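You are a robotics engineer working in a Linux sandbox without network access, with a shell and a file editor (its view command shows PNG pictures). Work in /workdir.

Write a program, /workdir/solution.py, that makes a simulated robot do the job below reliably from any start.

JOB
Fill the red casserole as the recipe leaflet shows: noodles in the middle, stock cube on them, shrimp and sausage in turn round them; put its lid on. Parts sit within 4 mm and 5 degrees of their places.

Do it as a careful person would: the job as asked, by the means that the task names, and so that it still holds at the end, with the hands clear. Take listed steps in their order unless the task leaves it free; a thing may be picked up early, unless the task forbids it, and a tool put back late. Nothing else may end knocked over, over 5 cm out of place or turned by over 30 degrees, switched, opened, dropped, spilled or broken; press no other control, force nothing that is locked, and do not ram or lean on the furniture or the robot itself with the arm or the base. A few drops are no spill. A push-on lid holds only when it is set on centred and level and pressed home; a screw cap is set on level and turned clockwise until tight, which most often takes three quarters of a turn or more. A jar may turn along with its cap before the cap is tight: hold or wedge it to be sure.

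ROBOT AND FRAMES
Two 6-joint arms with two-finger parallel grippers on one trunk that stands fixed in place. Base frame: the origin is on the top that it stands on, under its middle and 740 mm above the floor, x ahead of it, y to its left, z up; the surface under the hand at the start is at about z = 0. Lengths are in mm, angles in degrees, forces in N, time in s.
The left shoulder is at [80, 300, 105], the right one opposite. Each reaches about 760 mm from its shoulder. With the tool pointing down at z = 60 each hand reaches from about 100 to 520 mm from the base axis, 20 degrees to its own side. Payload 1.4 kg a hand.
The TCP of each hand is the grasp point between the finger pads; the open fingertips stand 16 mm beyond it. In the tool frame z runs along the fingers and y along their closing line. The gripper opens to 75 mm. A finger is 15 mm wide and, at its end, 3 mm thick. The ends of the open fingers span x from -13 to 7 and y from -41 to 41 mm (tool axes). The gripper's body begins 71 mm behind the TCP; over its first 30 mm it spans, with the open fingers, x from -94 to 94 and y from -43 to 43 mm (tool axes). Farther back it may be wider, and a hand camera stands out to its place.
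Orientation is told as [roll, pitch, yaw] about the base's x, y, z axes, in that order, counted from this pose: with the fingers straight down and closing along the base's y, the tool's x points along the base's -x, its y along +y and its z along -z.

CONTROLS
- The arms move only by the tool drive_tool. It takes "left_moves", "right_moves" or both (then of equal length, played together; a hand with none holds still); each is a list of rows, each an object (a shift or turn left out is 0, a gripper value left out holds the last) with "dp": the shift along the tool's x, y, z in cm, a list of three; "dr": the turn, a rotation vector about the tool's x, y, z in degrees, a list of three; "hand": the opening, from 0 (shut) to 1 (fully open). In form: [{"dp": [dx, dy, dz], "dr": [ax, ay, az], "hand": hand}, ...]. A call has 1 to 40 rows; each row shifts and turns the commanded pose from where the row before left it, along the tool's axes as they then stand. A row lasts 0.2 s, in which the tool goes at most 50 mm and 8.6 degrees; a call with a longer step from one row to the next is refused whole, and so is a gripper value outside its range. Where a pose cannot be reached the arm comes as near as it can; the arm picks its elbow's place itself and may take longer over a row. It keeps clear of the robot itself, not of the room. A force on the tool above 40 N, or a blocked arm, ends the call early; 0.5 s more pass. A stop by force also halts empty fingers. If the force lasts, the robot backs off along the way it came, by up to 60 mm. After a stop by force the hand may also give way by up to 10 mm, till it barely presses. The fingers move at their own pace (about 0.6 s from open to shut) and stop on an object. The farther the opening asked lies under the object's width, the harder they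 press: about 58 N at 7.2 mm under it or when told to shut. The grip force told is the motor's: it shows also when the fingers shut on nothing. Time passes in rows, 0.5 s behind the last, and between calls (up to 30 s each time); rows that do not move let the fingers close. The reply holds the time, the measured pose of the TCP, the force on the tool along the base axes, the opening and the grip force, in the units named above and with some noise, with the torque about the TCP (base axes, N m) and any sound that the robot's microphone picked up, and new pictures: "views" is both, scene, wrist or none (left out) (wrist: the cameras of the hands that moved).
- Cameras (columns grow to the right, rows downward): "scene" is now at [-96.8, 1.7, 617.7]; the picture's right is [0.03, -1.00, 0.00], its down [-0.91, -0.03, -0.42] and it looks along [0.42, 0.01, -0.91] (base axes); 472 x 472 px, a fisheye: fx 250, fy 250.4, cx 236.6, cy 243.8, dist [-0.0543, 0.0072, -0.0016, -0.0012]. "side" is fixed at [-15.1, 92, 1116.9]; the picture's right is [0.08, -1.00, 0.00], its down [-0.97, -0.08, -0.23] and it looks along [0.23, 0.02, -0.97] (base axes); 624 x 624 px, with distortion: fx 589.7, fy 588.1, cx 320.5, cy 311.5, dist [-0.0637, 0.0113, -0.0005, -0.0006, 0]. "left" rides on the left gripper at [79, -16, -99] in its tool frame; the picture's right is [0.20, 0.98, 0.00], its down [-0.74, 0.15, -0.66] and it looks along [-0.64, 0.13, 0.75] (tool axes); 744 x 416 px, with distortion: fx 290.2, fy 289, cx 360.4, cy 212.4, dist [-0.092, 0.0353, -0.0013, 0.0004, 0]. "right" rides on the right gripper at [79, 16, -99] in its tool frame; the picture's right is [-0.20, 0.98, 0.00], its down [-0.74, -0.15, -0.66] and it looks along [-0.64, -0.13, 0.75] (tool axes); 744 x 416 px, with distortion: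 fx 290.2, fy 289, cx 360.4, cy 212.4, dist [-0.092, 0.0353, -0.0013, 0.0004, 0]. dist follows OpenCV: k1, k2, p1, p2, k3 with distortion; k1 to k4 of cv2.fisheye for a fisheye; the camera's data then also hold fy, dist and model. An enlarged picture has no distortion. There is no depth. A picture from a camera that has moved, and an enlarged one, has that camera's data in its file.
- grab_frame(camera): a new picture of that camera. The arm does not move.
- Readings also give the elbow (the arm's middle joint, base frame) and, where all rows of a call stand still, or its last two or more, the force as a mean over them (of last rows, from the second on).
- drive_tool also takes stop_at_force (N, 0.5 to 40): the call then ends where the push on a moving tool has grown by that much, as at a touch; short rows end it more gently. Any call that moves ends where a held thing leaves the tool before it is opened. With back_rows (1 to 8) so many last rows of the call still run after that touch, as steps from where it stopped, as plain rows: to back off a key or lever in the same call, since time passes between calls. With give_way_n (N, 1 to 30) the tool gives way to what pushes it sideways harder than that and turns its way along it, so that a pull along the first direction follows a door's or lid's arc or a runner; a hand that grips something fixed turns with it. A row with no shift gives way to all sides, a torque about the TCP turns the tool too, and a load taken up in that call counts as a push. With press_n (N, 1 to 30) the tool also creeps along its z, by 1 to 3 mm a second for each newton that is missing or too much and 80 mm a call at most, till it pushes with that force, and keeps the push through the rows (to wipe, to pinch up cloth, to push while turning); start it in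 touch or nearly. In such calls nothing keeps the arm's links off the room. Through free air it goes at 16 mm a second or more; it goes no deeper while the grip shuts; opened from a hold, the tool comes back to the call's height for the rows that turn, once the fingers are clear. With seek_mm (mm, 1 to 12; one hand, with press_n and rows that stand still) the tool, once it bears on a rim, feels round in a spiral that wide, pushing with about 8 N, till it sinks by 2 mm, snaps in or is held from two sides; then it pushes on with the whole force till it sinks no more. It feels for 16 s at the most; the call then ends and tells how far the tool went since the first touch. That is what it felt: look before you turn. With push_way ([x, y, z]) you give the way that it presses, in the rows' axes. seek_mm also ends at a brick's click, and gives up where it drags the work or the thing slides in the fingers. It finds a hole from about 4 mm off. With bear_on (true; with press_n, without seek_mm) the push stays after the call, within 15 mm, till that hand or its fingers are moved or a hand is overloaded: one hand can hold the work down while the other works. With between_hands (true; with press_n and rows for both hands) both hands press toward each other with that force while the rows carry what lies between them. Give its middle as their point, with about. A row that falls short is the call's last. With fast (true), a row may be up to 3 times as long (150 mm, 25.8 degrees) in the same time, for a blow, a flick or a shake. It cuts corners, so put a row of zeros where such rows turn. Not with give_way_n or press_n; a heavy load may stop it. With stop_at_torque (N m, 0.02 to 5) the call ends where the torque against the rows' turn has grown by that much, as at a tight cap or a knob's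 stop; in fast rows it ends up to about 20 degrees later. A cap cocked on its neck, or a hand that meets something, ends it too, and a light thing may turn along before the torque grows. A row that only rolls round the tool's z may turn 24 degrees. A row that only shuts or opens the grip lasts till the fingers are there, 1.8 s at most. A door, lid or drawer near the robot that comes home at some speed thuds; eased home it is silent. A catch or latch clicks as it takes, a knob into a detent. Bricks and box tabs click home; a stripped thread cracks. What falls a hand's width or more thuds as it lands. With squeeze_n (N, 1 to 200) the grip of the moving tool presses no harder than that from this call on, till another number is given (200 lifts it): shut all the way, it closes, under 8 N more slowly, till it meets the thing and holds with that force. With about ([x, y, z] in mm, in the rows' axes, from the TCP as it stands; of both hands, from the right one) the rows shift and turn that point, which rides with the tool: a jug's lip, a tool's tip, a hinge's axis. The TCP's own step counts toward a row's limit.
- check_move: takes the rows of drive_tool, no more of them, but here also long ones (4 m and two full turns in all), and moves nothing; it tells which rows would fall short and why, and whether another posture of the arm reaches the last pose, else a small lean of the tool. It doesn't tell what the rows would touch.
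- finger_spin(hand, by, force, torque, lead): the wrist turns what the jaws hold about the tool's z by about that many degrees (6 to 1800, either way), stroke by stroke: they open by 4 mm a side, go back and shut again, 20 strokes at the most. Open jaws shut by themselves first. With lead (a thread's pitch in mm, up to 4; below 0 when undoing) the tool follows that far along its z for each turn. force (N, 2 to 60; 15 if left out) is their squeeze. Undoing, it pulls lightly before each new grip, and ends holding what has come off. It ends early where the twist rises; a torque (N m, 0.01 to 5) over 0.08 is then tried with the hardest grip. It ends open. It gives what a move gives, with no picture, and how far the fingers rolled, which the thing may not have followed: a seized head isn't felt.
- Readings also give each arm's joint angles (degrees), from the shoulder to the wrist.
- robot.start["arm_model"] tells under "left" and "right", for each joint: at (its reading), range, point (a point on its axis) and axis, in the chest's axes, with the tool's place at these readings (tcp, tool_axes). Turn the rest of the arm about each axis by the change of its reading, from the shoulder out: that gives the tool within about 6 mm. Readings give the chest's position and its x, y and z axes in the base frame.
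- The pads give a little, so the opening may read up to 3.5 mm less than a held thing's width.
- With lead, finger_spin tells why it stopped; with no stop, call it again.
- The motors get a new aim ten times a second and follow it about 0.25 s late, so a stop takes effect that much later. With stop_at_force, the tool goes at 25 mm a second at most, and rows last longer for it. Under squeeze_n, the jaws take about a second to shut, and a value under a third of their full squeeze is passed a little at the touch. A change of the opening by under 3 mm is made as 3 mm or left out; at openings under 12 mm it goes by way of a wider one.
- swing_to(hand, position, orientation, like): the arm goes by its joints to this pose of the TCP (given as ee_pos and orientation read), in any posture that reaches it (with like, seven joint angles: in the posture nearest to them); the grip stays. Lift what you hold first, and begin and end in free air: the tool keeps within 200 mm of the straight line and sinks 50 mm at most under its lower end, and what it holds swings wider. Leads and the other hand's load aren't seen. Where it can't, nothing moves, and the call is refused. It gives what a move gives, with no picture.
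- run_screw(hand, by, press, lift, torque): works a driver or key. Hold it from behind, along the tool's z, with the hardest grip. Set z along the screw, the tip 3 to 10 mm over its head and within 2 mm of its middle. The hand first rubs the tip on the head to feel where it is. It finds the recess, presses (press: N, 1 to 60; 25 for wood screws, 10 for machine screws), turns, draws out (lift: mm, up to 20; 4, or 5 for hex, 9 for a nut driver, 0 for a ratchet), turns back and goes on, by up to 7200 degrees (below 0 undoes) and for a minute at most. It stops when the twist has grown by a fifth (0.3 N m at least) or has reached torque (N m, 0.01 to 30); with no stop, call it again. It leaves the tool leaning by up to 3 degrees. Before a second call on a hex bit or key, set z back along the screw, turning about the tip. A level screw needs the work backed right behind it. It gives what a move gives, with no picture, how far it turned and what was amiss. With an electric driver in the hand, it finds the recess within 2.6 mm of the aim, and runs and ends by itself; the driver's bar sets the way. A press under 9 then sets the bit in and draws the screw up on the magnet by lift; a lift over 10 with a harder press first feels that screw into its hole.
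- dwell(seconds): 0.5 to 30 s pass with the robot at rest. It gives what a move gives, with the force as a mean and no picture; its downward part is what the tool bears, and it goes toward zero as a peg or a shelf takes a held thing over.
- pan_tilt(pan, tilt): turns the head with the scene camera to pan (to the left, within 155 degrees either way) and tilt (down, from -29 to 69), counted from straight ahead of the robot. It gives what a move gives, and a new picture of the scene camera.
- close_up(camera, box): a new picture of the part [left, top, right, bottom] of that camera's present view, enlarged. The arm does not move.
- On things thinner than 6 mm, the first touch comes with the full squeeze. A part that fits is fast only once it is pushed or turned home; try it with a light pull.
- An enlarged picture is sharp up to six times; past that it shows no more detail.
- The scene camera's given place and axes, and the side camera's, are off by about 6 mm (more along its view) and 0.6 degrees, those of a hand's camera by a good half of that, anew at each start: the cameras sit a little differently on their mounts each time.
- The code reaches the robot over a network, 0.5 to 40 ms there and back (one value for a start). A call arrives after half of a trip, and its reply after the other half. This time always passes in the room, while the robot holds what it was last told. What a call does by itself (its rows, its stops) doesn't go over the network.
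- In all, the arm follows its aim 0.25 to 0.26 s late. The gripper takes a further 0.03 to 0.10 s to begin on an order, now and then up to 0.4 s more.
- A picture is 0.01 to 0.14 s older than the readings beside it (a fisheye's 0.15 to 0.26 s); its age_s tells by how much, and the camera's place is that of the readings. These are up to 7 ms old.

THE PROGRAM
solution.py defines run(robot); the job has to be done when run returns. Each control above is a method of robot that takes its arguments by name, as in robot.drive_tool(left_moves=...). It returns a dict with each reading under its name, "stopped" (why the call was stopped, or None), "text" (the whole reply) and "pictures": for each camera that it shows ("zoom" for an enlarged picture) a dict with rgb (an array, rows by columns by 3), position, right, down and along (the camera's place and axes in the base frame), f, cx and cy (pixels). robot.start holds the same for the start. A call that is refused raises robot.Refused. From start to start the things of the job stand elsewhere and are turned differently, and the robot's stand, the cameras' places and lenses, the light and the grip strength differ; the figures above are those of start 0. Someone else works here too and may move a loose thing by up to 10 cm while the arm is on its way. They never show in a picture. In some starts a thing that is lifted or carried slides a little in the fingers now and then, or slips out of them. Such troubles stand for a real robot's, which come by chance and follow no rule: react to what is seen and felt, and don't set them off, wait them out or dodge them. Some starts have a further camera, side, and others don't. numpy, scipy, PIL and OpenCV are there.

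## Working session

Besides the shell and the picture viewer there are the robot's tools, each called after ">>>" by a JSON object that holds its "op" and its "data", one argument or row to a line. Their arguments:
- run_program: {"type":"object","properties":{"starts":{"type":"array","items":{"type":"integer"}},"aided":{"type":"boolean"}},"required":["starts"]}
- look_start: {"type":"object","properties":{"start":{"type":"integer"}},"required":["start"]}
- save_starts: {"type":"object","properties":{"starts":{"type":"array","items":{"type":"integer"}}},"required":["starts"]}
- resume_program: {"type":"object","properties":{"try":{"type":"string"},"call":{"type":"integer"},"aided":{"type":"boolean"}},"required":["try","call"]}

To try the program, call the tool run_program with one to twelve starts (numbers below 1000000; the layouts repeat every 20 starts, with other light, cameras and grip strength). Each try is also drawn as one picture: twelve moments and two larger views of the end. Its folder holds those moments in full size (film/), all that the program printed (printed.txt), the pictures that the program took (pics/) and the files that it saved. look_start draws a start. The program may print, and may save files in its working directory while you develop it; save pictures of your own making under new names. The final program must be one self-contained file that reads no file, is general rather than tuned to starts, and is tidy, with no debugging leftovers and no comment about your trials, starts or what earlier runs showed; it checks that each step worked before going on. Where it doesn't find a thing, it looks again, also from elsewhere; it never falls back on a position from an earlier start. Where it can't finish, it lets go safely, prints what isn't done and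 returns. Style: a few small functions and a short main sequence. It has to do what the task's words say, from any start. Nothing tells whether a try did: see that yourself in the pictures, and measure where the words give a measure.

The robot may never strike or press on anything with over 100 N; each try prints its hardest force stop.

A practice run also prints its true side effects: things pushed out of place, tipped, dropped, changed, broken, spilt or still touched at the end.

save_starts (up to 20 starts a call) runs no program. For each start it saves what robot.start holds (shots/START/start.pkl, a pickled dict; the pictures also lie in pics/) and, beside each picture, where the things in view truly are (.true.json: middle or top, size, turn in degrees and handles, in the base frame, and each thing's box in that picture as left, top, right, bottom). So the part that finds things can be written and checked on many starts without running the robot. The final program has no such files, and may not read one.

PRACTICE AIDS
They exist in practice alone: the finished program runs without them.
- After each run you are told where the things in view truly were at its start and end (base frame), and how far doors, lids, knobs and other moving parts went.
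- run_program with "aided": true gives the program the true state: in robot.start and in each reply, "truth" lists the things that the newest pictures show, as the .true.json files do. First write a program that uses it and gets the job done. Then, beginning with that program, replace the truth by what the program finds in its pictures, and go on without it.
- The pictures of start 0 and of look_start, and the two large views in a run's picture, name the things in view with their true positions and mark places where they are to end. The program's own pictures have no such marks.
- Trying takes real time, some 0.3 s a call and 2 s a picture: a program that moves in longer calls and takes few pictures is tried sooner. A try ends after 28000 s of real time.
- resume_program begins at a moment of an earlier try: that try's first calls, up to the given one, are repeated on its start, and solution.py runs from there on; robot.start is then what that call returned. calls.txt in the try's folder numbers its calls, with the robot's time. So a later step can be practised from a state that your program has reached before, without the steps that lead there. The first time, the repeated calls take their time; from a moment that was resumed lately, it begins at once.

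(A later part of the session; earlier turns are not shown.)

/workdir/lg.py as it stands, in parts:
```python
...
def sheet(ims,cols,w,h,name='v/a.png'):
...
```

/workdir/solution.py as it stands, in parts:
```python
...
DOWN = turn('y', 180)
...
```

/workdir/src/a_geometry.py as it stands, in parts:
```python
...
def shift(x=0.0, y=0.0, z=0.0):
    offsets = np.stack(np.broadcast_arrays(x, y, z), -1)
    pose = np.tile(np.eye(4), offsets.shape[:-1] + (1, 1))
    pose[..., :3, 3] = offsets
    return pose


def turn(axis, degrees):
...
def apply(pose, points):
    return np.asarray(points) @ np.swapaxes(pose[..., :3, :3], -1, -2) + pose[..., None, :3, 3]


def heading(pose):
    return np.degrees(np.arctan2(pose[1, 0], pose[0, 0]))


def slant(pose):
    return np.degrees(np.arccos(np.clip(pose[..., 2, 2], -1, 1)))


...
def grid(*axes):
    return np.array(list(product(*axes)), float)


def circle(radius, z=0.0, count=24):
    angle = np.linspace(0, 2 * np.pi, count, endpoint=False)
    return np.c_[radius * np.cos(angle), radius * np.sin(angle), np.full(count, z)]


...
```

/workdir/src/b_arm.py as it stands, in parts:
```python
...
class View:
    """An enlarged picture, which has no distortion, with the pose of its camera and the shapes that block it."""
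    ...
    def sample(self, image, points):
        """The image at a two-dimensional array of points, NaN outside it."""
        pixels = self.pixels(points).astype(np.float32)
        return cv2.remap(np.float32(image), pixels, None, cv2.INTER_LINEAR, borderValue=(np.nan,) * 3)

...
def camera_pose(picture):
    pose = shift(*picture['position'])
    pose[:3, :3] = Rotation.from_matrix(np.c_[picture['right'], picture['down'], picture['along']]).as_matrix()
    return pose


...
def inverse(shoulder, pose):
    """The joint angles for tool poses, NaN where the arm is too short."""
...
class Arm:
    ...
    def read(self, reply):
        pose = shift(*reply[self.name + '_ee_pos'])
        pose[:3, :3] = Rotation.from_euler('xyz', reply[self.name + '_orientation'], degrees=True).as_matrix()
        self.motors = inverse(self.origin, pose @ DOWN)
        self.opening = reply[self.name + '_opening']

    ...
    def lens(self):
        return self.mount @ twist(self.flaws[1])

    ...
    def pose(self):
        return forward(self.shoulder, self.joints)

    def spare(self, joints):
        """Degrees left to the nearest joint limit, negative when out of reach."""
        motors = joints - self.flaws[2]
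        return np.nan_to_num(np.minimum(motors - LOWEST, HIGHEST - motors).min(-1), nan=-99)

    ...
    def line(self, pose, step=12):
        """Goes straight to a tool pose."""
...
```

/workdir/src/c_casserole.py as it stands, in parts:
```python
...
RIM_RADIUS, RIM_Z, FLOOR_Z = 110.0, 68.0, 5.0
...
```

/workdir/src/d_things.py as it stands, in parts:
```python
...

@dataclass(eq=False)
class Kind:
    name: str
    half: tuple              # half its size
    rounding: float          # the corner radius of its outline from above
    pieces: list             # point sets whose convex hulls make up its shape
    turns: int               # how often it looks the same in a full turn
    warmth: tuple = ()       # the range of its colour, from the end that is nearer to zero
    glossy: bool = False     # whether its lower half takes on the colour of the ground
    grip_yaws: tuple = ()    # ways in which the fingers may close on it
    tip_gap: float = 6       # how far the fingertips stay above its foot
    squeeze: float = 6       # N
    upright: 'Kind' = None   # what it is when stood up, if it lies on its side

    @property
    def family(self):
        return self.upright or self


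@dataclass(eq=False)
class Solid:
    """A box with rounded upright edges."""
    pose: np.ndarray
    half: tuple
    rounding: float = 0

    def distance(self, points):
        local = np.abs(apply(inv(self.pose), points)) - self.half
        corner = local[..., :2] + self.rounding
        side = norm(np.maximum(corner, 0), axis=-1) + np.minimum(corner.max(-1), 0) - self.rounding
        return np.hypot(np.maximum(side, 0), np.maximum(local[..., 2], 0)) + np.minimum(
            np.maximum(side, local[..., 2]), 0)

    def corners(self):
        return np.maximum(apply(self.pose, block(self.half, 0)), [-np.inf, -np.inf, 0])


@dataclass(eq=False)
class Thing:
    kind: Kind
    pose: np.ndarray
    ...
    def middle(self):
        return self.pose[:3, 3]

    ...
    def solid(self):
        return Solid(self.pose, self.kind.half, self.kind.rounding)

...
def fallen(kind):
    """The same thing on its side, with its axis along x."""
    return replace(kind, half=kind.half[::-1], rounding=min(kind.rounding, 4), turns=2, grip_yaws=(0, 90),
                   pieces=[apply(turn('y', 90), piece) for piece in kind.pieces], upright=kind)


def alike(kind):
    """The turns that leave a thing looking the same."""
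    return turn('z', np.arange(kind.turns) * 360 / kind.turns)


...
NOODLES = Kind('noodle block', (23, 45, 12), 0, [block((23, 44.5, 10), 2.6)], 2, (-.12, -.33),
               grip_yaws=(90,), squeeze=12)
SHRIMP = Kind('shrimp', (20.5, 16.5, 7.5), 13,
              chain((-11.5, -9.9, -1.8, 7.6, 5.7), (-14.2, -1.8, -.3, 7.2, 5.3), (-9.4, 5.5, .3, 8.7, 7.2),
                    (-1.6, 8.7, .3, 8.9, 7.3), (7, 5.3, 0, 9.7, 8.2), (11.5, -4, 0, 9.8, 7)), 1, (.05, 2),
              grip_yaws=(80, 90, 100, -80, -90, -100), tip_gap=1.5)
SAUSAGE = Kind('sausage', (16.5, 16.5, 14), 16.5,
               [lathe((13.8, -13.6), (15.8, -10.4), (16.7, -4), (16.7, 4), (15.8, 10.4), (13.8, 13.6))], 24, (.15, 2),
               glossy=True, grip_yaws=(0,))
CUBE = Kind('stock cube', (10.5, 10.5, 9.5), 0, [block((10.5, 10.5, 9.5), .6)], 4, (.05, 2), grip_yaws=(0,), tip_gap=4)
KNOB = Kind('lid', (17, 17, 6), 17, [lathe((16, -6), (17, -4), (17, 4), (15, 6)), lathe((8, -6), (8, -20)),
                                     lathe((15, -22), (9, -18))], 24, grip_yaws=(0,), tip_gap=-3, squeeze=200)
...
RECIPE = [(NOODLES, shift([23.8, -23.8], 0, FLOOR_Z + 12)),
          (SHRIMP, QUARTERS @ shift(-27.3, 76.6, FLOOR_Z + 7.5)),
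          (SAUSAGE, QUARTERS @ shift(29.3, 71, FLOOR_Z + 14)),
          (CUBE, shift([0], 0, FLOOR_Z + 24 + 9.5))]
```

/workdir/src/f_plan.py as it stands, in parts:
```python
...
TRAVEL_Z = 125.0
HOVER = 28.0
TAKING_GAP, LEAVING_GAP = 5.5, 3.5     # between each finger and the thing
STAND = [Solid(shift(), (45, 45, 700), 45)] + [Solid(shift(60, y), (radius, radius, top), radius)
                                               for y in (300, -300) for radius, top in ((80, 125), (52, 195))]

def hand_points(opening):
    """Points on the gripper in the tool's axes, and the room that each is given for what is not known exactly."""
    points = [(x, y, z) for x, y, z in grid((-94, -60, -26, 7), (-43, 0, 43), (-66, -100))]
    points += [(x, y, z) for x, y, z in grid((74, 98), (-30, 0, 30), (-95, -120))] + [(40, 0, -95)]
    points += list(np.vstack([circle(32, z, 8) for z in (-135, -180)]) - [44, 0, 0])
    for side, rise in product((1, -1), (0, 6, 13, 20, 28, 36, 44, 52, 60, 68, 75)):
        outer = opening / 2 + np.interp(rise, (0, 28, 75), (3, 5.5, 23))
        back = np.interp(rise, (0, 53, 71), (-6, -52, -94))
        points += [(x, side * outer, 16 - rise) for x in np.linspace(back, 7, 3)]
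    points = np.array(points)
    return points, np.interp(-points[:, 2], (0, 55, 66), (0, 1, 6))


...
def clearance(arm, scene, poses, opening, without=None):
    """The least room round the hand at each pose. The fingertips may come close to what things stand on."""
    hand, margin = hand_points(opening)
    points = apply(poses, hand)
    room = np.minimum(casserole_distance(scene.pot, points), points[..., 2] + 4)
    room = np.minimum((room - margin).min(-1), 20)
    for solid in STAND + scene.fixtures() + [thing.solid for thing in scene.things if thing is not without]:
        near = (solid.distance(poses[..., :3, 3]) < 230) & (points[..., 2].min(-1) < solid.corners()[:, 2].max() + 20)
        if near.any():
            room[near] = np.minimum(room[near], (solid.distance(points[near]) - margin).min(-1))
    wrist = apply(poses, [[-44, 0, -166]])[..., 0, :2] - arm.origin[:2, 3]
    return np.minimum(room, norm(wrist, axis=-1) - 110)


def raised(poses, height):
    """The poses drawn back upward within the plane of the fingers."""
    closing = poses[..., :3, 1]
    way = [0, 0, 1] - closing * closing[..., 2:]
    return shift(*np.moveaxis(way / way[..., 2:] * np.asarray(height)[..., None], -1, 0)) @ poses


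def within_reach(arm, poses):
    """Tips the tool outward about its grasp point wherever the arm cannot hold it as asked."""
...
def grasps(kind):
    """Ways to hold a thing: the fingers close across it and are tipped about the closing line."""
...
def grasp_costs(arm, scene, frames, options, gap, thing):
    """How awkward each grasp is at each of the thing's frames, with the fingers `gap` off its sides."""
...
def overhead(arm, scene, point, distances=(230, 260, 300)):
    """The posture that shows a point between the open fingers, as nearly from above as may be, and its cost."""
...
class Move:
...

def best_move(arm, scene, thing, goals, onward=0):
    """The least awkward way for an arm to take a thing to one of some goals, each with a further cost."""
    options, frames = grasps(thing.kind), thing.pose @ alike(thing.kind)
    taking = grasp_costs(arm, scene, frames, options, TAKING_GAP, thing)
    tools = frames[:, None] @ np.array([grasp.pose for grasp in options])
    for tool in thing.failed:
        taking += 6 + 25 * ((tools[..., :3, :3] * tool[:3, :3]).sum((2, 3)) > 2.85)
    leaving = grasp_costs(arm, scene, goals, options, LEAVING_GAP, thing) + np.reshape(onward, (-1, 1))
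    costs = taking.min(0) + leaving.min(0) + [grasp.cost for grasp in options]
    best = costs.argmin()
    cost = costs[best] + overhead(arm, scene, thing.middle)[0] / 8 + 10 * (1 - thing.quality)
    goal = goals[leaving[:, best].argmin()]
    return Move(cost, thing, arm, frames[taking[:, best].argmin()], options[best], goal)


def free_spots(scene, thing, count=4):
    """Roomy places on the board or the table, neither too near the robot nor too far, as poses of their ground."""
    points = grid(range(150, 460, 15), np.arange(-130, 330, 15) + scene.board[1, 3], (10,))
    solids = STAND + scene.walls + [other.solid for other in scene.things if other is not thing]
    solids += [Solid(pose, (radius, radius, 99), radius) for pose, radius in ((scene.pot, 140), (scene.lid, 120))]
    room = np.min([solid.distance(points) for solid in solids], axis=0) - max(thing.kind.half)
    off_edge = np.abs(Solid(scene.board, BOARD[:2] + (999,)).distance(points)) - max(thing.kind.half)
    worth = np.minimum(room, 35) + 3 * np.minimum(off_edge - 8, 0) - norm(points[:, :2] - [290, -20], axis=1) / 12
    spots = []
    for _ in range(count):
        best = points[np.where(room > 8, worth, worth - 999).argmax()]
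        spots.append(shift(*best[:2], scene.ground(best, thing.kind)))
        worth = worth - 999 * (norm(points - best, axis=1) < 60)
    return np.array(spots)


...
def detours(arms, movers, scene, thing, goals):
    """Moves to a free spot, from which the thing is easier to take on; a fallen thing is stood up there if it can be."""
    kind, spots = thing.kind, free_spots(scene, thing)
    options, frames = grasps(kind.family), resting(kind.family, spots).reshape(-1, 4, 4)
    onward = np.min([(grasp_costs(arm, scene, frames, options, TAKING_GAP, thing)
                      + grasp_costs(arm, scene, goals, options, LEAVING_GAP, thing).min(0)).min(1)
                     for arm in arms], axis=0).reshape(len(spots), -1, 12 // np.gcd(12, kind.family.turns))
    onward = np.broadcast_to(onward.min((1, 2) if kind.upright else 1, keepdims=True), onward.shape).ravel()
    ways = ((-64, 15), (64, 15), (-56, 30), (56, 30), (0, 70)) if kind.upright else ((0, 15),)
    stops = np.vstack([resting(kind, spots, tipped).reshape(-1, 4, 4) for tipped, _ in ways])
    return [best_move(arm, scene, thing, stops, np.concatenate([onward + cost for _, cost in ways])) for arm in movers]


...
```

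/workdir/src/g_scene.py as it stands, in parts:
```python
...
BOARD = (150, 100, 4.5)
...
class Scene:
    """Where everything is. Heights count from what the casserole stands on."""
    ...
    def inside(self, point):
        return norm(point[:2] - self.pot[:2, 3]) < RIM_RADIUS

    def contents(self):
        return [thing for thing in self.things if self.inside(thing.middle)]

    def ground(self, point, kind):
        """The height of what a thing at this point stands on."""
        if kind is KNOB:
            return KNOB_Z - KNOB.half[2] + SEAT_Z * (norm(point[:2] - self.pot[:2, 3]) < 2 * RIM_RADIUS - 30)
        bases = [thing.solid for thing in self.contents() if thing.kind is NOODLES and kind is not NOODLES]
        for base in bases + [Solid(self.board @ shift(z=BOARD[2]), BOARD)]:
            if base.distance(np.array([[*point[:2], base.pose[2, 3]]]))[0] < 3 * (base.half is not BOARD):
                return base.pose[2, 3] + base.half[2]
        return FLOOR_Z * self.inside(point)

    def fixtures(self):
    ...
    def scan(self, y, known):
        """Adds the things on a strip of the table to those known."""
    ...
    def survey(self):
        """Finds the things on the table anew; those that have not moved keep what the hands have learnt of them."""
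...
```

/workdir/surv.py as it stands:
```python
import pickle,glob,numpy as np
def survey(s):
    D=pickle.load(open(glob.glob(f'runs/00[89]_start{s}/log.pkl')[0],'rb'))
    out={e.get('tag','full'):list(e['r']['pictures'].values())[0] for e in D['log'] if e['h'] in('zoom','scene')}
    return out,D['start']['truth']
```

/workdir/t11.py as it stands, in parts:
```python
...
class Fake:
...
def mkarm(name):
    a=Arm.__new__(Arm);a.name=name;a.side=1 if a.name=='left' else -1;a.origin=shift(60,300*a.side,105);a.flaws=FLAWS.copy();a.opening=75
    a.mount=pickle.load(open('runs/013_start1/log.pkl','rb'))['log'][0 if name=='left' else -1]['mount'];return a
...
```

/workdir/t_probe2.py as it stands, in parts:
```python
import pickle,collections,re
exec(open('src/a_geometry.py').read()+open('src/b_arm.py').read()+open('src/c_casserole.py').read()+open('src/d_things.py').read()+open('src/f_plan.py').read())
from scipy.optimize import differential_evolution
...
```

```bash
cd /workdir && cat > t12.py <<'EOF'
from t11 import *
arms=[mkarm(n) for n in('left','right')]
cases={20:[(567,-133)],23:[(160,-286)],24:[(215,-181),(597,-201)],25:[(550,-137)],27:[(464,-199)],29:[(657,10)],30:[(604,-235)],38:[(688,-162)]}
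for s,ps in cases.items():
    S,T=survey(s);sc=Scene(Fake(S));sc.things=sc.scan(0,[])
    print('==',s,'pot',sc.pot[:2,3],'board',sc.board[:2,3],'walls',[(w.pose[:3,3].round(),np.round(w.half)) for w in sc.walls[:3]])
    for p in ps:
        t=min(sc.things,key=lambda t:norm(t.middle[:2]-p));m=min(T,key=lambda x:norm(x['centre'][:2]-t.middle[:2]))
        print(t.kind.name,bool(t.kind.upright),t.middle,heading(t.pose).round(),'truth',m['centre'],m['yaw'],m['tilt'])
        print('   near',[(x['name'],np.round(x['centre'])) for x in T if x is not m and norm(np.array(x['centre'][:2])-t.middle[:2])<75])
        for a in arms:
            fr=t.pose@alike(t.kind);o=grasps(t.kind)
            poses=fr[:,None]@np.array([g.pose for g in o]);sp=a.spare(inverse(a.shoulder,poses))
            c=grasp_costs(a,sc,fr,o,TAKING_GAP,t)
            ok=sp>1
            room=clearance(a,sc,poses[ok],o[0].width+11,t) if ok.any() else [-99]
            print('  ',a.name,'reach',ok.sum(),'/',ok.size,'room',np.max(room).round(1),'cost',c.min().round(),'overhead',overhead(a,sc,t.middle)[0].round())
EOF
python3 t12.py
```

```text
== 20 pot [270.1 162. ] board [264. -72.] walls [(array([570., 431., 108.]), array([ 60., 469., 153.])), (array([ 570., -562.,  108.]), array([ 60., 338., 153.])), (array([696.,   0.,   0.]), array([ 50, 900, 400]))]
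noodle block False [ 566.9 -133.3   11.9] 147.0 truth [571.0, -150.0, 12.0] 147.0 0
   near []
   left reach 0 / 16 room -99 cost inf overhead 61.0
   right reach 3 / 16 room -36.7 cost inf overhead 46.0
== 23 pot [258.2  35.7] board [ 286. -196.] walls [(array([592., 362., 108.]), array([ 60., 538., 153.])), (array([ 592., -623.,  108.]), array([ 60., 277., 153.])), (array([714.,   0.,   0.]), array([ 50, 900, 400]))]
sausage False [ 160.3 -286.4   23. ] 0.0 truth [151.0, -282.0, 23.0] 28.0 0
   near [('smoked sausage chunk', array([ 224., -265.,   23.]))]
   left reach 15 / 576 room -13.5 cost inf overhead 38.0
   right reach 396 / 576 room 4.9 cost 6.0 overhead inf
== 24 pot [373.6  57.5] board [ 378. -184.] walls [(array([678., 372., 108.]), array([ 60., 528., 153.])), (array([ 678., -614.,  108.]), array([ 60., 286., 153.])), (array([802.,   0.,   0.]), array([ 50, 900, 400]))]
shrimp False [ 215.3 -181.3    7.5] 11.0 truth [213.0, -189.0, 12.0] -2.0 20
   near [('boiled shrimp', array([ 214., -110.,   12.]))]
   left reach 12 / 48 room -3.5 cost inf overhead 22.0
   right reach 38 / 48 room -3.5 cost inf overhead 16.0
shrimp False [ 597.3 -201.2    7.6] -109.0 truth [597.0, -211.0, 7.0] -117.0 0
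   near [('stock cube', array([ 613., -272.,   10.]))]
   left reach 0 / 48 room -99 cost inf overhead 61.0
   right reach 9 / 48 room -2.7 cost inf overhead 36.0
== 25 pot [320.  150.6] board [322. -84.] walls [(array([636., 419., 108.]), array([ 60., 481., 153.])), (array([ 636., -569.,  108.]), array([ 60., 331., 153.])), (array([752.,   0.,   0.]), array([ 50, 900, 400]))]
shrimp False [ 549.9 -137.4    7.6] -163.0 truth [546.0, -139.0, 7.0] -165.0 0
   near []
   left reach 0 / 48 room -99 cost inf overhead 56.0
   right reach 9 / 48 room -10.7 cost inf overhead 36.0
== 27 pot [384.  131.9] board [380. -96.] walls [(array([686., 415., 108.]), array([ 60., 485., 153.])), (array([ 686., -573.,  108.]), array([ 60., 327., 153.])), (array([808.,   0.,   0.]), array([ 50, 900, 400]))]
stock cube False [ 463.7 -199.1    9.5] 47.0 truth [451.0, -191.0, 19.0] 45.0 0
   near [('boiled shrimp', array([ 405., -198.,   14.])), ('smoked sausage chunk', array([ 460., -139.,   23.]))]
   left reach 0 / 32 room -99 cost inf overhead 49.0
   right reach 13 / 32 room -1.0 cost inf overhead 18.0
== 29 pot [357.9 249.1] board [366.   4.] walls [(array([684., 490., 108.]), array([ 60., 410., 153.])), (array([ 684., -519.,  108.]), array([ 60., 381., 153.])), (array([808.,   0.,   0.]), array([ 50, 900, 400]))]
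stock cube False [657.3   9.6   9.5] 69.0 truth [650.0, 8.0, 10.0] 155.0 0
   near []
   left reach 0 / 32 room -99 cost inf overhead 61.0
   right reach 0 / 32 room -99 cost inf overhead 61.0
== 30 pot [297.1  -1.2] board [ 322. -242.] walls [(array([630., 359., 108.]), array([ 60., 541., 153.])), (array([ 630., -644.,  108.]), array([ 60., 256., 153.])), (array([742.,   0.,   0.]), array([ 50, 900, 400]))]
shrimp False [ 603.7 -235.4    7.6] -165.0 truth [609.0, -235.0, 7.0] -172.0 0
   near []
   left reach 0 / 48 room -99 cost inf overhead inf
   right reach 1 / 48 room -65.1 cost inf overhead 41.0
== 38 pot [376.8  50.1] board [ 386. -184.] walls [(array([690., 407., 108.]), array([ 60., 493., 153.])), (array([ 690., -616.,  108.]), array([ 60., 284., 153.])), (array([814.,   0.,   0.]), array([ 50, 900, 400]))]
sausage False [ 688.4 -161.6   14. ] 3.0 truth [675.0, -167.0, 14.0] -154.0 0
   near []
   left reach 0 / 576 room -99 cost inf overhead inf
   right reach 0 / 576 room -99 cost inf overhead 51.0
```

```bash
cd /workdir && ls shots | head -30; cat > t13.py <<'EOF'
from t11 import *
ims=[]
cases={20:[(567,-133)],23:[(160,-286)],24:[(597,-201)],25:[(550,-137)],27:[(464,-199)],29:[(657,10)],30:[(604,-235)],38:[(688,-162)]}
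for s,ps in cases.items():
    S,T=survey(s);sc=Scene(Fake(S));sc.things=sc.scan(0,[])
    p=S['all'];v=View(p,sc.correction@camera_pose(p))
    G=np.stack(np.meshgrid(np.arange(820,0,-1.6),np.arange(300,-520,-1.6),0,indexing='ij'),-1)[:,:,0]
    im=np.nan_to_num(v.sample(v.rgb,G)).astype(np.uint8).copy()
    def px(q): return (int((300-q[1])/1.6),int((820-q[0])/1.6))
    for w in sc.walls[:2]:
        foot=w.pose[0,3]-60*np.cos(np.radians(27.5))-153*np.sin(np.radians(27.5))
        y0,y1=w.pose[1,3]-w.half[1],w.pose[1,3]+w.half[1]
        cv2.rectangle(im,px((foot,y0)),px((sc.depth,y1)),(0,0,255),1)
    for t in T: cv2.circle(im,px(t['centre']),3,(0,255,0),-1)
    ims.append((str(s),im))
sheet(ims,4,400,400)
EOF
python3 t13.py
```

```text
0
1
10
11
12
13
14
15
16
17
18
19
2
3
4
5
6
7
8
9
```

View /workdir/v/a.png

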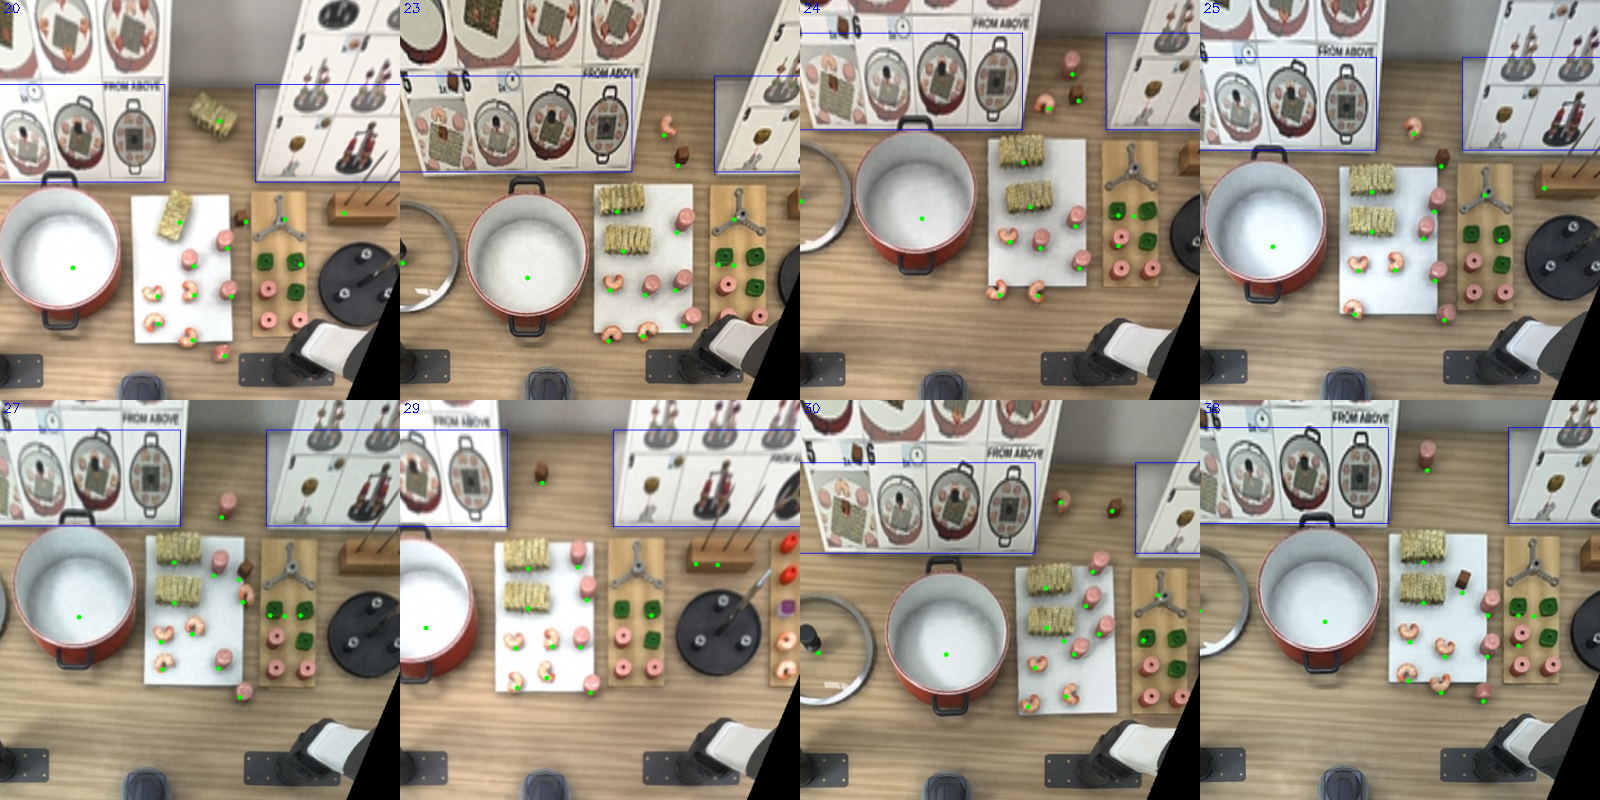

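```bash
cd /workdir && cat > t14.py <<'EOF'
from t11 import *
import lg
arms=[mkarm(n) for n in('left','right')]
def hp(opening):
    points = [(x, y, z) for x, y, z in grid((-94, -60, -26, 7), (-43, 0, 43), (-66, -100))]
    points += [(x, y, z) for (x,z),y in product(((87,-92),(101,-108),(71,-106),(85,-122)),(2,31))] + [(40, 0, -95)]
    points += list(np.vstack([circle(32, z, 8) for z in (-135, -180)]) - [44, 0, 0])
    for side, rise in product((1, -1), (0, 6, 13, 20, 28, 36, 44, 52, 60, 68, 75)):
        outer = opening / 2 + np.interp(rise, (0, 28, 75), (3, 5.5, 23))
        back = np.interp(rise, (0, 53, 71), (-6, -52, -94))
        points += [(x, side * outer, 16 - rise) for x in np.linspace(back, 7, 3)]
    points = np.array(points)
    return points, np.interp(-points[:, 2], (0, 55, 66), (0, 1, 6))
lg.hand_points=hp
cases={20:[(567,-133)],24:[(597,-201)],25:[(550,-137)],29:[(657,10)],30:[(604,-235)],38:[(688,-162)]}
for s,ps in cases.items():
    S,T=survey(s);sc=Scene(Fake(S));sc.things=sc.scan(0,[])
    for p in ps:
        t=min(sc.things,key=lambda t:norm(t.middle[:2]-p))
        order=[k for k,_ in RECIPE];sc.things=[o for o in sc.things if o.kind.family not in order[:order.index(t.kind)]]
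        print('==',s,t.kind.name,t.middle,heading(t.pose).round())
        a=arms[1]
        G=grid(range(0,360,10),range(-52,36,4),range(-20,21,5))
        hand=turn('x',G[:,2])@turn('y',180+G[:,1])
        w={NOODLES:46,SHRIMP:41,CUBE:21,SAUSAGE:33}[t.kind]
        foot=apply(hand,grid((-6,7),(-w/2-4,w/2+4),(16,)))[...,2].min(-1)
        back=(t.kind.tip_gap-t.kind.half[2]-foot)/hand[:,2,2]
        poses=t.pose@turn('z',G[:,0])@hand@shift(z=back)
        sp=np.minimum(a.spare(inverse(a.shoulder,poses)),a.spare(inverse(a.shoulder,raised(poses,14))));ok=sp>1
        room=np.full(len(G),-99.);room[ok]=clearance(a,sc,poses[ok],w+11,t)
        for lean in (0,10,20):
            m=(room>1)&(np.abs(G[:,2])<=lean)
            print('  lean<=',lean,{int(y):(int(G[m&(G[:,0]==y),1].min()),int(G[m&(G[:,0]==y),1].max())) for y in np.unique(G[m,0])})
EOF
python3 t14.py
```

```text
== 20 noodle block [ 566.9 -133.3   11.9] 147.0
  lean<= 0 {190: (-52, -24), 200: (-48, -20), 210: (-48, -20), 220: (-48, -20), 230: (-48, -24), 240: (-48, -24), 250: (-40, -28)}
  lean<= 10 {180: (-36, -24), 190: (-52, -20), 200: (-48, -20), 210: (-52, -16), 220: (-52, -20), 230: (-52, -20), 240: (-52, -20), 250: (-48, -24), 260: (-32, -20)}
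  lean<= 20 {180: (-48, -24), 190: (-52, -20), 200: (-48, -20), 210: (-52, -16), 220: (-52, -20), 230: (-52, -20), 240: (-52, -20), 250: (-52, -24), 260: (-40, -20)}
== 24 shrimp [ 597.3 -201.2    7.6] -109.0
  lean<= 0 {110: (-48, -48), 120: (-48, -44), 130: (-48, -40), 140: (-48, -32), 150: (-48, -28), 160: (-48, -28), 170: (-52, -32), 180: (-48, -32)}
  lean<= 10 {20: (4, 12), 30: (-12, 8), 40: (-16, -8), 50: (-12, -12), 60: (-12, -12), 80: (-36, -16), 90: (-48, -16), 100: (-48, -16), 110: (-48, -20), 120: (-48, -24), 130: (-48, -32), 140: (-48, -32), 150: (-52, -28), 160: (-52, -28), 170: (-52, -24), 180: (-52, -28), 190: (-36, -32)}
  lean<= 20 {0: (12, 20), 10: (-4, 16), 20: (-16, 12), 30: (-16, 16), 40: (-20, 8), 50: (-24, 0), 60: (-32, 0), 70: (-48, -4), 80: (-52, -8), 90: (-52, -12), 100: (-52, -16), 110: (-52, -20), 120: (-52, -20), 130: (-52, -24), 140: (-52, -28), 150: (-52, -28), 160: (-52, -24), 170: (-52, -24), 180: (-52, -28), 190: (-40, -24), 200: (-28, -20), 210: (-16, -16)}
== 25 shrimp [ 549.9 -137.4    7.6] -163.0
  lean<= 0 {110: (-36, -20), 120: (-40, -16), 130: (-48, -16), 140: (-48, -16), 150: (-48, -16), 160: (-48, -16), 170: (-48, -16), 180: (-36, -16), 190: (-36, -24), 200: (-52, -24), 210: (-52, -20), 220: (-52, -16), 230: (-40, -16), 240: (-40, -16), 250: (-20, -20), 300: (4, 16)}
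  lean<= 10 {80: (-12, 0), 90: (-32, 0), 100: (-40, 0), 110: (-44, -8), 120: (-48, -12), 130: (-48, -8), 140: (-48, -8), 150: (-48, -8), 160: (-48, -12), 170: (-48, -12), 180: (-36, -16), 190: (-40, -16), 200: (-52, -20), 210: (-52, -16), 220: (-52, -12), 230: (-48, -16), 240: (-44, -12), 250: (-28, -16), 290: (4, 20), 300: (4, 32)}
  lean<= 20 {70: (-8, 0), 80: (-28, 0), 90: (-40, 0), 100: (-52, 0), 110: (-52, -4), 120: (-52, -12), 130: (-52, -8), 140: (-52, -8), 150: (-52, -4), 160: (-52, -8), 170: (-48, -12), 180: (-36, -16), 190: (-40, -16), 200: (-52, -20), 210: (-52, -16), 220: (-52, -12), 230: (-48, -12), 240: (-48, -12), 250: (-36, -12), 260: (-24, -4), 270: (-12, 4), 280: (-4, 20), 290: (4, 32), 300: (4, 32)}
== 29 stock cube [657.3   9.6   9.5] 69.0
  lean<= 0 {310: (-48, -48), 320: (-48, -48), 330: (-48, -48), 340: (-52, -52)}
  lean<= 10 {290: (-48, -48), 300: (-48, -48), 310: (-48, -48), 320: (-48, -48), 330: (-52, -48), 340: (-52, -48), 350: (-52, -48)}
  lean<= 20 {270: (-48, -44), 280: (-48, -40), 290: (-48, -40), 300: (-48, -44), 310: (-48, -44), 320: (-48, -48), 330: (-52, -44), 340: (-52, -44), 350: (-52, -40)}
== 30 shrimp [ 603.7 -235.4    7.6] -165.0
  lean<= 0 {50: (24, 32), 60: (24, 24), 170: (-48, -48), 180: (-48, -48), 210: (-48, -44), 220: (-52, -40), 230: (-52, -40)}
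  lean<= 10 {50: (20, 32), 60: (24, 28), 70: (24, 24), 120: (-16, -12), 130: (-20, -16), 140: (-24, -16), 150: (-32, -16), 160: (-48, -20), 170: (-48, -20), 180: (-48, -24), 190: (-36, -28), 200: (-36, -32), 210: (-48, -32), 220: (-52, -36), 230: (-52, -36), 240: (-32, -32)}
  lean<= 20 {50: (20, 32), 60: (24, 32), 70: (24, 28), 80: (20, 24), 90: (16, 16), 100: (-4, 12), 110: (-20, 4), 120: (-28, -4), 130: (-32, -8), 140: (-40, -12), 150: (-52, -16), 160: (-52, -16), 170: (-52, -20), 180: (-48, -24), 190: (-36, -28), 200: (-40, -32), 210: (-52, -32), 220: (-52, -36), 230: (-52, -32), 240: (-32, -32)}
== 38 sausage [ 688.4 -161.6   14. ] 3.0
  lean<= 0 {0: (-48, -44), 10: (-48, -44), 20: (-48, -44), 30: (-48, -44), 40: (-52, -48), 50: (-52, -52), 340: (-48, -48), 350: (-48, -44)}
  lean<= 10 {0: (-52, -40), 10: (-52, -40), 20: (-52, -40), 30: (-52, -40), 40: (-52, -40), 50: (-52, -44), 60: (-52, -48), 340: (-52, -40), 350: (-52, -40)}
  lean<= 20 {0: (-52, -40), 10: (-52, -40), 20: (-52, -40), 30: (-52, -40), 40: (-52, -40), 50: (-52, -40), 60: (-52, -32), 70: (-52, -36), 250: (20, 32), 320: (-36, -32), 330: (-48, -32), 340: (-52, -36), 350: (-52, -36)}
```

```bash
cd /workdir && python3 - <<'EOF'
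import re
def sub(f,a,b,n=1):
    s=open(f).read();assert s.count(a)>=1,(f,a);open(f,'w').write(s.replace(a,b) if n==0 else s.replace(a,b,n))
f='src/f_plan.py'
sub(f,'''def hand_points(opening):
    """Points on the gripper in the tool's axes, and the room that each is given for what is not known exactly."""
    points = [(x, y, z) for x, y, z in grid((-94, -60, -26, 7), (-43, 0, 43), (-66, -100))]
    points += [(x, y, z) for x, y, z in grid((74, 98), (-30, 0, 30), (-95, -120))] + [(40, 0, -95)]
''','''def hand_points(arm, opening):
    """Points on the gripper in the tool's axes, and the room that each is given for what is not known exactly."""
    points = list(grid((-94, -60, -26, 7), (-43, 0, 43), (-66, -100))) + [(40, 0, -95)]
    points += list(apply(arm.mount, grid((-11, 11), (-11, 11), (0, -22))))
''')
sub(f,"hand, margin = hand_points(opening)","hand, margin = hand_points(arm, opening)")
s=open(f).read()
i=s.index('@dataclass(eq=False)\nclass Grasp');j=s.index('@dataclass(eq=False)\nclass Move')
s=s[:i]+'''@dataclass(eq=False)
class Grasp:
    pose: np.ndarray     # of the tool in the thing's axes
    width: float
    cost: float = 0


@cache
def grasps(kind, rough=False):
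    """Ways to hold a thing: the fingers close across it and are tipped about the closing line."""
    options = []
    yaws = kind.grip_yaws + kind.rough_yaws * rough
    leans = (0, -8, 8) if kind is SAUSAGE else (0,)
    for yaw, tilt, lean in product(yaws, (0, -12, 12, -20, 20, -28, 28, -34, -41, -47), leans):
        points = apply(turn('z', -yaw), np.vstack(kind.pieces))
        low, high = points[:, 1].min(), points[:, 1].max()
        width = min(high - low, 75 - 2 * TAKING_GAP)
        middle = (points[points[:, 1] < low + .7].mean(0) + points[points[:, 1] > high - .7].mean(0)) / 2
        hand = turn('x', lean) @ turn('y', 180 + tilt) @ shift(x=4 * np.sin(np.radians(tilt)))
        foot = apply(hand, grid((-6, 7), (-width / 2 - 4, width / 2 + 4), (16,)))[:, 2].min()
        back = (kind.tip_gap - kind.half[2] - foot) / hand[2, 2]
        pose = turn('z', yaw) @ shift(middle[0], (low + high) / 2) @ hand @ shift(z=back)
        askew = abs((yaw + 45) % 90 - 45)
        options.append(Grasp(pose, width, (tilt / 20) ** 2 + abs(lean) * .7 + askew / 5 + 8 * (yaw in kind.rough_yaws)))
    return options


def grasp_costs(arm, scene, frames, options, gap, thing):
    """How awkward each grasp is at each of the thing's frames, with the fingers `gap` off its sides."""
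    poses = frames[:, None] @ np.array([grasp.pose for grasp in options])
    level_up_to = 60 if thing and thing.kind is KNOB else HOVER / 2
    spare = np.minimum(*(arm.spare(inverse(arm.shoulder, raised(poses, height))) for height in (0, level_up_to)))
    costs = np.full(spare.shape, np.inf)
    for width in {round(grasp.width) for grasp in options}:
        live = (spare > 1) & (poses[..., 2, 2] < -.6) & [round(grasp.width) == width for grasp in options]
        if live.any():
            ladder = within_reach(arm, np.array([raised(poses[live], height) for height in (0, HOVER, 60, 95)]))
            room = clearance(arm, scene, ladder, width + 2 * gap, thing)
            free = (arm.spare(inverse(arm.shoulder, ladder)).min(0) >= 0) & (room[1:].min(0) > 0) & (room[0] > -9)
            costs[live] = np.where(free, 40 * np.exp(-room.min(0) / 2.5) + 6 * np.exp(-spare[live] / 4), np.inf)
    return costs + (slant(poses @ DOWN) / 40) ** 2


def overhead(arm, scene, point, distances=(230, 260, 300)):
    """The cost of the posture that shows a point between the open fingers most nearly from above, and that posture."""
    outward, aside, spin, distance = grid(range(-30, 50, 5), (0, -25, 25), range(-120, 121, 30), distances).T
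    swing = np.degrees(np.arctan2(point[1] - arm.origin[1, 3], point[0] - arm.origin[0, 3]))
    sight = shift(*point) @ turn('z', swing) @ turn('y', 180 - outward) @ turn('x', aside) @ turn('z', spin)
    poses = sight @ shift(z=-distance) @ turn('y', 25) @ turn('x', 7 * arm.side) @ shift(*-arm.lens[:3, 3])
    joints = inverse(arm.shoulder, poses)
    good = (arm.spare(joints) > 2) & (poses[:, 2, 3] > TRAVEL_Z - 15)
    good[good] = clearance(arm, scene, poses[good], 75) > 12
    costs = np.where(good, np.hypot(outward, aside) + distance / 20 + np.abs(spin) / 15, np.inf)
    return costs.min(), joints[costs.argmin()]


'''+s[j:]
i=s.index('def best_move');j=s.index('def free_spots')
s=s[:i]+'''def best_move(arm, scene, thing, goals, onward=0, rough=False):
    """The least awkward way for an arm to take a thing to one of some goals, each with a further cost."""
    options, frames = grasps(thing.kind, rough), thing.pose @ alike(thing.kind)
    taking = grasp_costs(arm, scene, frames, options, TAKING_GAP, thing) + [grasp.cost for grasp in options]
    tools = frames[:, None] @ np.array([grasp.pose for grasp in options])
    for tool in thing.failed:
        taking += 6 + 25 * ((tools[..., :3, :3] * tool[:3, :3]).sum((2, 3)) > 2.85)
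    order = taking.min(0).argsort()[:np.clip(np.isfinite(taking.min(0)).sum(), 1, 60)]
    options, taking = [options[number] for number in order], taking[:, order]
    leaving = grasp_costs(arm, scene, goals, options, LEAVING_GAP, thing) + np.reshape(onward, (-1, 1))
    costs = taking.min(0) + leaving.min(0)
    best = costs.argmin()
    cost = costs[best] + overhead(arm, scene, thing.middle)[0] / 8 + 10 * (1 - thing.quality)
    return Move(cost, thing, arm, frames[taking[:, best].argmin()], options[best], goals[leaving[:, best].argmin()])


'''+s[j:]
s=s.replace('''    return [best_move(arm, scene, thing, stops, np.concatenate([onward + cost for _, cost in ways])) for arm in movers]
''','''    costs = np.concatenate([onward + cost for _, cost in ways])
    return [best_move(arm, scene, thing, stops, costs, rough=True) for arm in movers]
''')
s=s.replace('''STAND = [''','''TOUCHING = 70                          # the cost of a grasp at which the hand has no room left
STAND = [''')
open(f,'w').write(s)
f='src/d_things.py'
sub(f,"    grip_yaws: tuple = ()    # ways in which the fingers may close on it\n","    grip_yaws: tuple = ()    # ways in which the fingers may close on it\n    rough_yaws: tuple = ()   # further ways, in which it may turn as they close\n")
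sub(f,'''    return replace(kind, half=kind.half[::-1], rounding=min(kind.rounding, 4), turns=2, grip_yaws=(0, 90),
                   pieces=[apply(turn('y', 90), piece) for piece in kind.pieces], upright=kind)''','''    return replace(kind, half=kind.half[::-1], rounding=min(kind.rounding, 4), turns=2, upright=kind,
                   pieces=[apply(turn('y', 90), piece) for piece in kind.pieces],
                   grip_yaws=(0, 90), rough_yaws=(20, 40, 70, 110, 140, 160))''')
sub(f,"grip_yaws=(90,), squeeze=12)","grip_yaws=(90,), rough_yaws=(65, 77, 103, 115), squeeze=12)")
sub(f,"grip_yaws=(80, 90, 100, -80, -90, -100), tip_gap=1.5)","grip_yaws=(80, 90, 100, -80, -90, -100), rough_yaws=(*range(-60, 61, 20), *range(120, 241, 20)),\n              tip_gap=1.5)")
sub(f,"4, (.05, 2), grip_yaws=(0,), tip_gap=4)","4, (.05, 2),\n            grip_yaws=(0,), rough_yaws=(15, 30, 60, 75), tip_gap=4)")
f='src/g_scene.py'
sub(f,'''        bases = [thing.solid for thing in self.contents() if thing.kind is NOODLES and kind is not NOODLES]
        for base in bases + [Solid(self.board @ shift(z=BOARD[2]), BOARD)]:
            if base.distance(np.array([[*point[:2], base.pose[2, 3]]]))[0] < 3 * (base.half is not BOARD):
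                return base.pose[2, 3] + base.half[2]
        return FLOOR_Z * self.inside(point)
''','''        if self.inside(point):
            below = [thing.solid.distance([[*point[:2], thing.middle[2]]]) < 3
                     for thing in self.contents() if thing.kind is NOODLES and kind is not NOODLES]
            return FLOOR_Z + 2 * NOODLES.half[2] * any(below)
        beyond_board = Solid(self.board, BOARD[:2] + (999,)).distance([point])[0]
        return BOARD[2] * (int(beyond_board < 0) + int(beyond_board < .7 * min(kind.half[:2])))
''')
EOF
(python3 t11.py 20 21 22 23 24 25 26 27 28 29 > o1.txt 2>&1 &) ; python3 t11.py 30 31 32 33 34 35 36 37 38 39 > o2.txt 2>&1; sleep 20; cat o1.txt o2.txt
```

```text
20 noL6 noR54>0 noL18 shL18 shR20 shR21 shL32 saR11 saL11 saL12 saR26>64 saL14 stR34>64 stL13 lidl4 t14
21 noR5 noR19 shR18 shL18 shR24 shR39>0 shR21 saR11 saR11 saR13 saL15 stR13 lidl4 t11
22 noL6 noR23 shL19 shL32 shR40>0 shR23 shR41>0 shL19 saL11 saL12 saR19 saR24 stR15 lidl4 t11
23 noR6 noR19 shR18 shL33 shR41>0 shR21 shR51>0 shR21 saR11 saR11 saR12 saL226 stR13 lidl4 t14
24 noR6 noR22 shR19 shL42 shR42 shR53>0 shR21 saR12 saR12 saR14 saR33>0 saL12 stR16 lidl4 t8
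25 noL5 noR21 shL18 shR20 shL32 shR49>0 shR22 saL11 saR11 saL12 saR13 stR15 lidl4 t11
26 noR6 noR19 shR18 shR18 shR39>0 shR21 shR40>0 shR22 saR11 saR12 saR14 saR14 stR22 lidl6 t12
27 noR7 noR37>0 noL18 shL18 shL19 shR22 shR64>0 shL34 saL12 saL12 saR15 saR17 stR24 lidl4 t8
28 noL5 noR20 shL18 shL19 shR21 shL35 saR12 saR12 saL13 saR16 stR17 lidl4 t9
29 noL6 noL21 shL19 shL19 shL50>0 shL32 shL51>0 shL33 saL11 saL12 saL12 saL14 stL43 lidl4 t14
30 noR6 noR18 shR18 shR18 shL25 shR65>0 shR21 saR11 saR12 saR14 saR14 stR48>0 stR12 lidl4 t9
31 noR6 noR30 shR20 shL20 shR22 shR56>0 shL33 saR12 saR12 saL12 saR80>0 saR28>64 saL15 stR17 lidl4 t13
32 noL6 noL24 shL18 shL19 shL32 shR50>0 shL32 saL11 saL12 saL12 saR29>0 saL14 stR21 lidl4 t10
33 noL5 noL20 shL18 shL18 shL48 shR48>0 shL32 saL11 saL12 saL12 saR32>0 saL14 stR16 lidl4 t16
34 noR6 noR20 shR18 shR21 shR27 shR46>0 shR23 saR11 saR11 saR14 saR23 stR18 lidl4 t9
35 noR7 noL21 shR18 shL18 shR18 shR39>0 shR21 saR11 saR12 saR15 saR19 stR13 lidl4 t8
36 noR7 noR36>0 noL18 shL19 shL21 shR40>0 shR22 shL55 saL12 saR12 saL14 saR14 stR16 lidl4 t14
37 noL6 noR23 shL19 shR20 shL21 shR52>0 shL33 saR13 saR15 saR18 saR53>64 saL13 stR20 lidl4 t7
38 noR6 noR22 shR18 shL18 shR19 shR47>0 shR22 saR12 saR13 saR27 saR26>64 saL12 stR13 lidl4 t7
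39 noL5 noR24 shL18 shL18 shR19 shR35 saR12 saR12 saR69>64 saL13 saR85>0 saR27>64 saL14 stR13 lidl4 t14
```

```bash
cd /workdir && cat > t15.py <<'EOF'
from t11 import *
arms=[mkarm(n) for n in('left','right')]
S,T=survey(23);sc=Scene(Fake(S));sc.things=sc.scan(0,[])
p=np.array([160.3,-286.4,23]);arm=arms[1]
outward, aside, spin, distance = grid(range(-45, 50, 5), range(-50,51,10), range(-150, 151, 30), (200,230,260,300)).T
swing = np.degrees(np.arctan2(p[1] - arm.origin[1, 3], p[0] - arm.origin[0, 3]))
sight = shift(*p) @ turn('z', swing) @ turn('y', 180 - outward) @ turn('x', aside) @ turn('z', spin)
for off in (25,10,0,-15):
  poses = sight @ shift(z=-distance) @ turn('y', off) @ turn('x', 7 * arm.side) @ shift(*-arm.lens[:3, 3])
  joints = inverse(arm.shoulder, poses)
  good = (arm.spare(joints) > 2) & (poses[:, 2, 3] > TRAVEL_Z - 15)
  room=clearance(arm, sc, poses[good], 75)
  o=np.hypot(outward,aside)[good];k=np.argsort(o+100*(room<12))[:3]
  print(off,good.sum(),[(outward[good][i],aside[good][i],spin[good][i],distance[good][i],room[i].round(),joints[good][i].round()) for i in k])
# shrimp goal
sc.things=[Thing(NOODLES,p) for p in sc.pot@RECIPE[0][1]]
o=grasps(SHRIMP)
for a in arms:
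  c=grasp_costs(a,sc,sc.pot@RECIPE[1][1],o,LEAVING_GAP,None)
  for r in c: print(a.name,[(SHRIMP.grip_yaws[i//10],(0, -12, 12, -20, 20, -28, 28, -34, -41, -47)[i%10],r[i].round()) for i in np.argsort(r)[:9]])
EOF
python3 t15.py | sed 's/np.float64//g'
```

```text
25 0 []
10 198 [((5.0), (0.0), (60.0), (200.0), (20.0), array([-37., -19., 127.,  78., -12.,  15.])), ((5.0), (0.0), (-30.0), (200.0), (20.0), array([ 20., -11., 119.,  79.,  -3., -18.])), ((5.0), (0.0), (0.0), (200.0), (20.0), array([  1., -11., 119.,  78.,  -6.,  -7.]))]
0 341 [((0.0), (0.0), (60.0), (200.0), (20.0), array([-32., -20., 123.,  75.,  -6.,  21.])), ((0.0), (0.0), (60.0), (230.0), (20.0), array([-32., -19., 115.,  82.,  -6.,  21.])), ((0.0), (0.0), (30.0), (230.0), (20.0), array([-15., -13., 111.,  82.,  -7.,   7.]))]
-15 690 [((0.0), (0.0), (-30.0), (200.0), (20.0), array([ 16., -17., 115.,  72., -12., -22.])), ((0.0), (0.0), (-30.0), (230.0), (20.0), array([ 16., -16., 107.,  79., -12., -22.])), ((0.0), (0.0), (0.0), (200.0), (20.0), array([  1., -18., 115.,  69.,  -9.,  -7.]))]
left [(100, -41, (16.0)), (90, -41, (18.0)), (90, -47, (18.0)), (100, -34, (20.0)), (80, -41, (44.0)), (80, -47, (44.0)), (100, -47, (63.0)), (90, -34, (86.0)), (100, -28, (114.0))]
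left [(-80, 0, (8.0)), (-90, 12, (47.0)), (-80, 12, (47.0)), (-90, 0, (62.0)), (-80, 20, (108.0)), (-100, 12, (148.0)), (-100, 0, (155.0)), (-80, -12, (157.0)), (-90, -12, (217.0))]
left [(-80, 0, (8.0)), (-80, 12, (29.0)), (-90, 12, (47.0)), (-80, 20, (53.0)), (-90, 0, (62.0)), (-100, 12, (72.0)), (-90, 20, (112.0)), (100, -28, (118.0)), (-100, 0, (155.0))]
left [(90, -41, (18.0)), (90, -47, (20.0)), (100, -41, (20.0)), (100, -34, (20.0)), (80, -41, (44.0)), (80, -47, (44.0)), (90, -34, (86.0)), (100, -28, (114.0)), (100, -47, (127.0))]
right [(100, -41, (5.0)), (100, -47, (6.0)), (100, -34, (20.0)), (90, -41, (44.0)), (-100, 12, (74.0)), (90, -34, (86.0)), (100, -28, (114.0)), (90, -28, (140.0)), (-100, 20, (155.0))]
right [(100, -41, (5.0)), (100, -47, (6.0)), (100, -34, (20.0)), (90, -41, (44.0)), (90, -34, (86.0)), (100, -28, (114.0)), (90, -28, (140.0)), (100, -20, (224.0)), (80, -34, (922.0))]
right [(-80, 0, (8.0)), (-80, 12, (29.0)), (-90, 12, (47.0)), (-80, 20, (53.0)), (-90, 0, (62.0)), (-100, 12, (72.0)), (-90, 20, (112.0)), (-100, 20, (155.0)), (-100, 0, (155.0))]
right [(-80, 0, (8.0)), (-80, 12, (47.0)), (-90, 12, (47.0)), (-90, 0, (62.0)), (-80, 20, (109.0)), (-100, 12, (149.0)), (-100, 0, (155.0)), (-80, -12, (157.0)), (-90, -12, (217.0))]
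```

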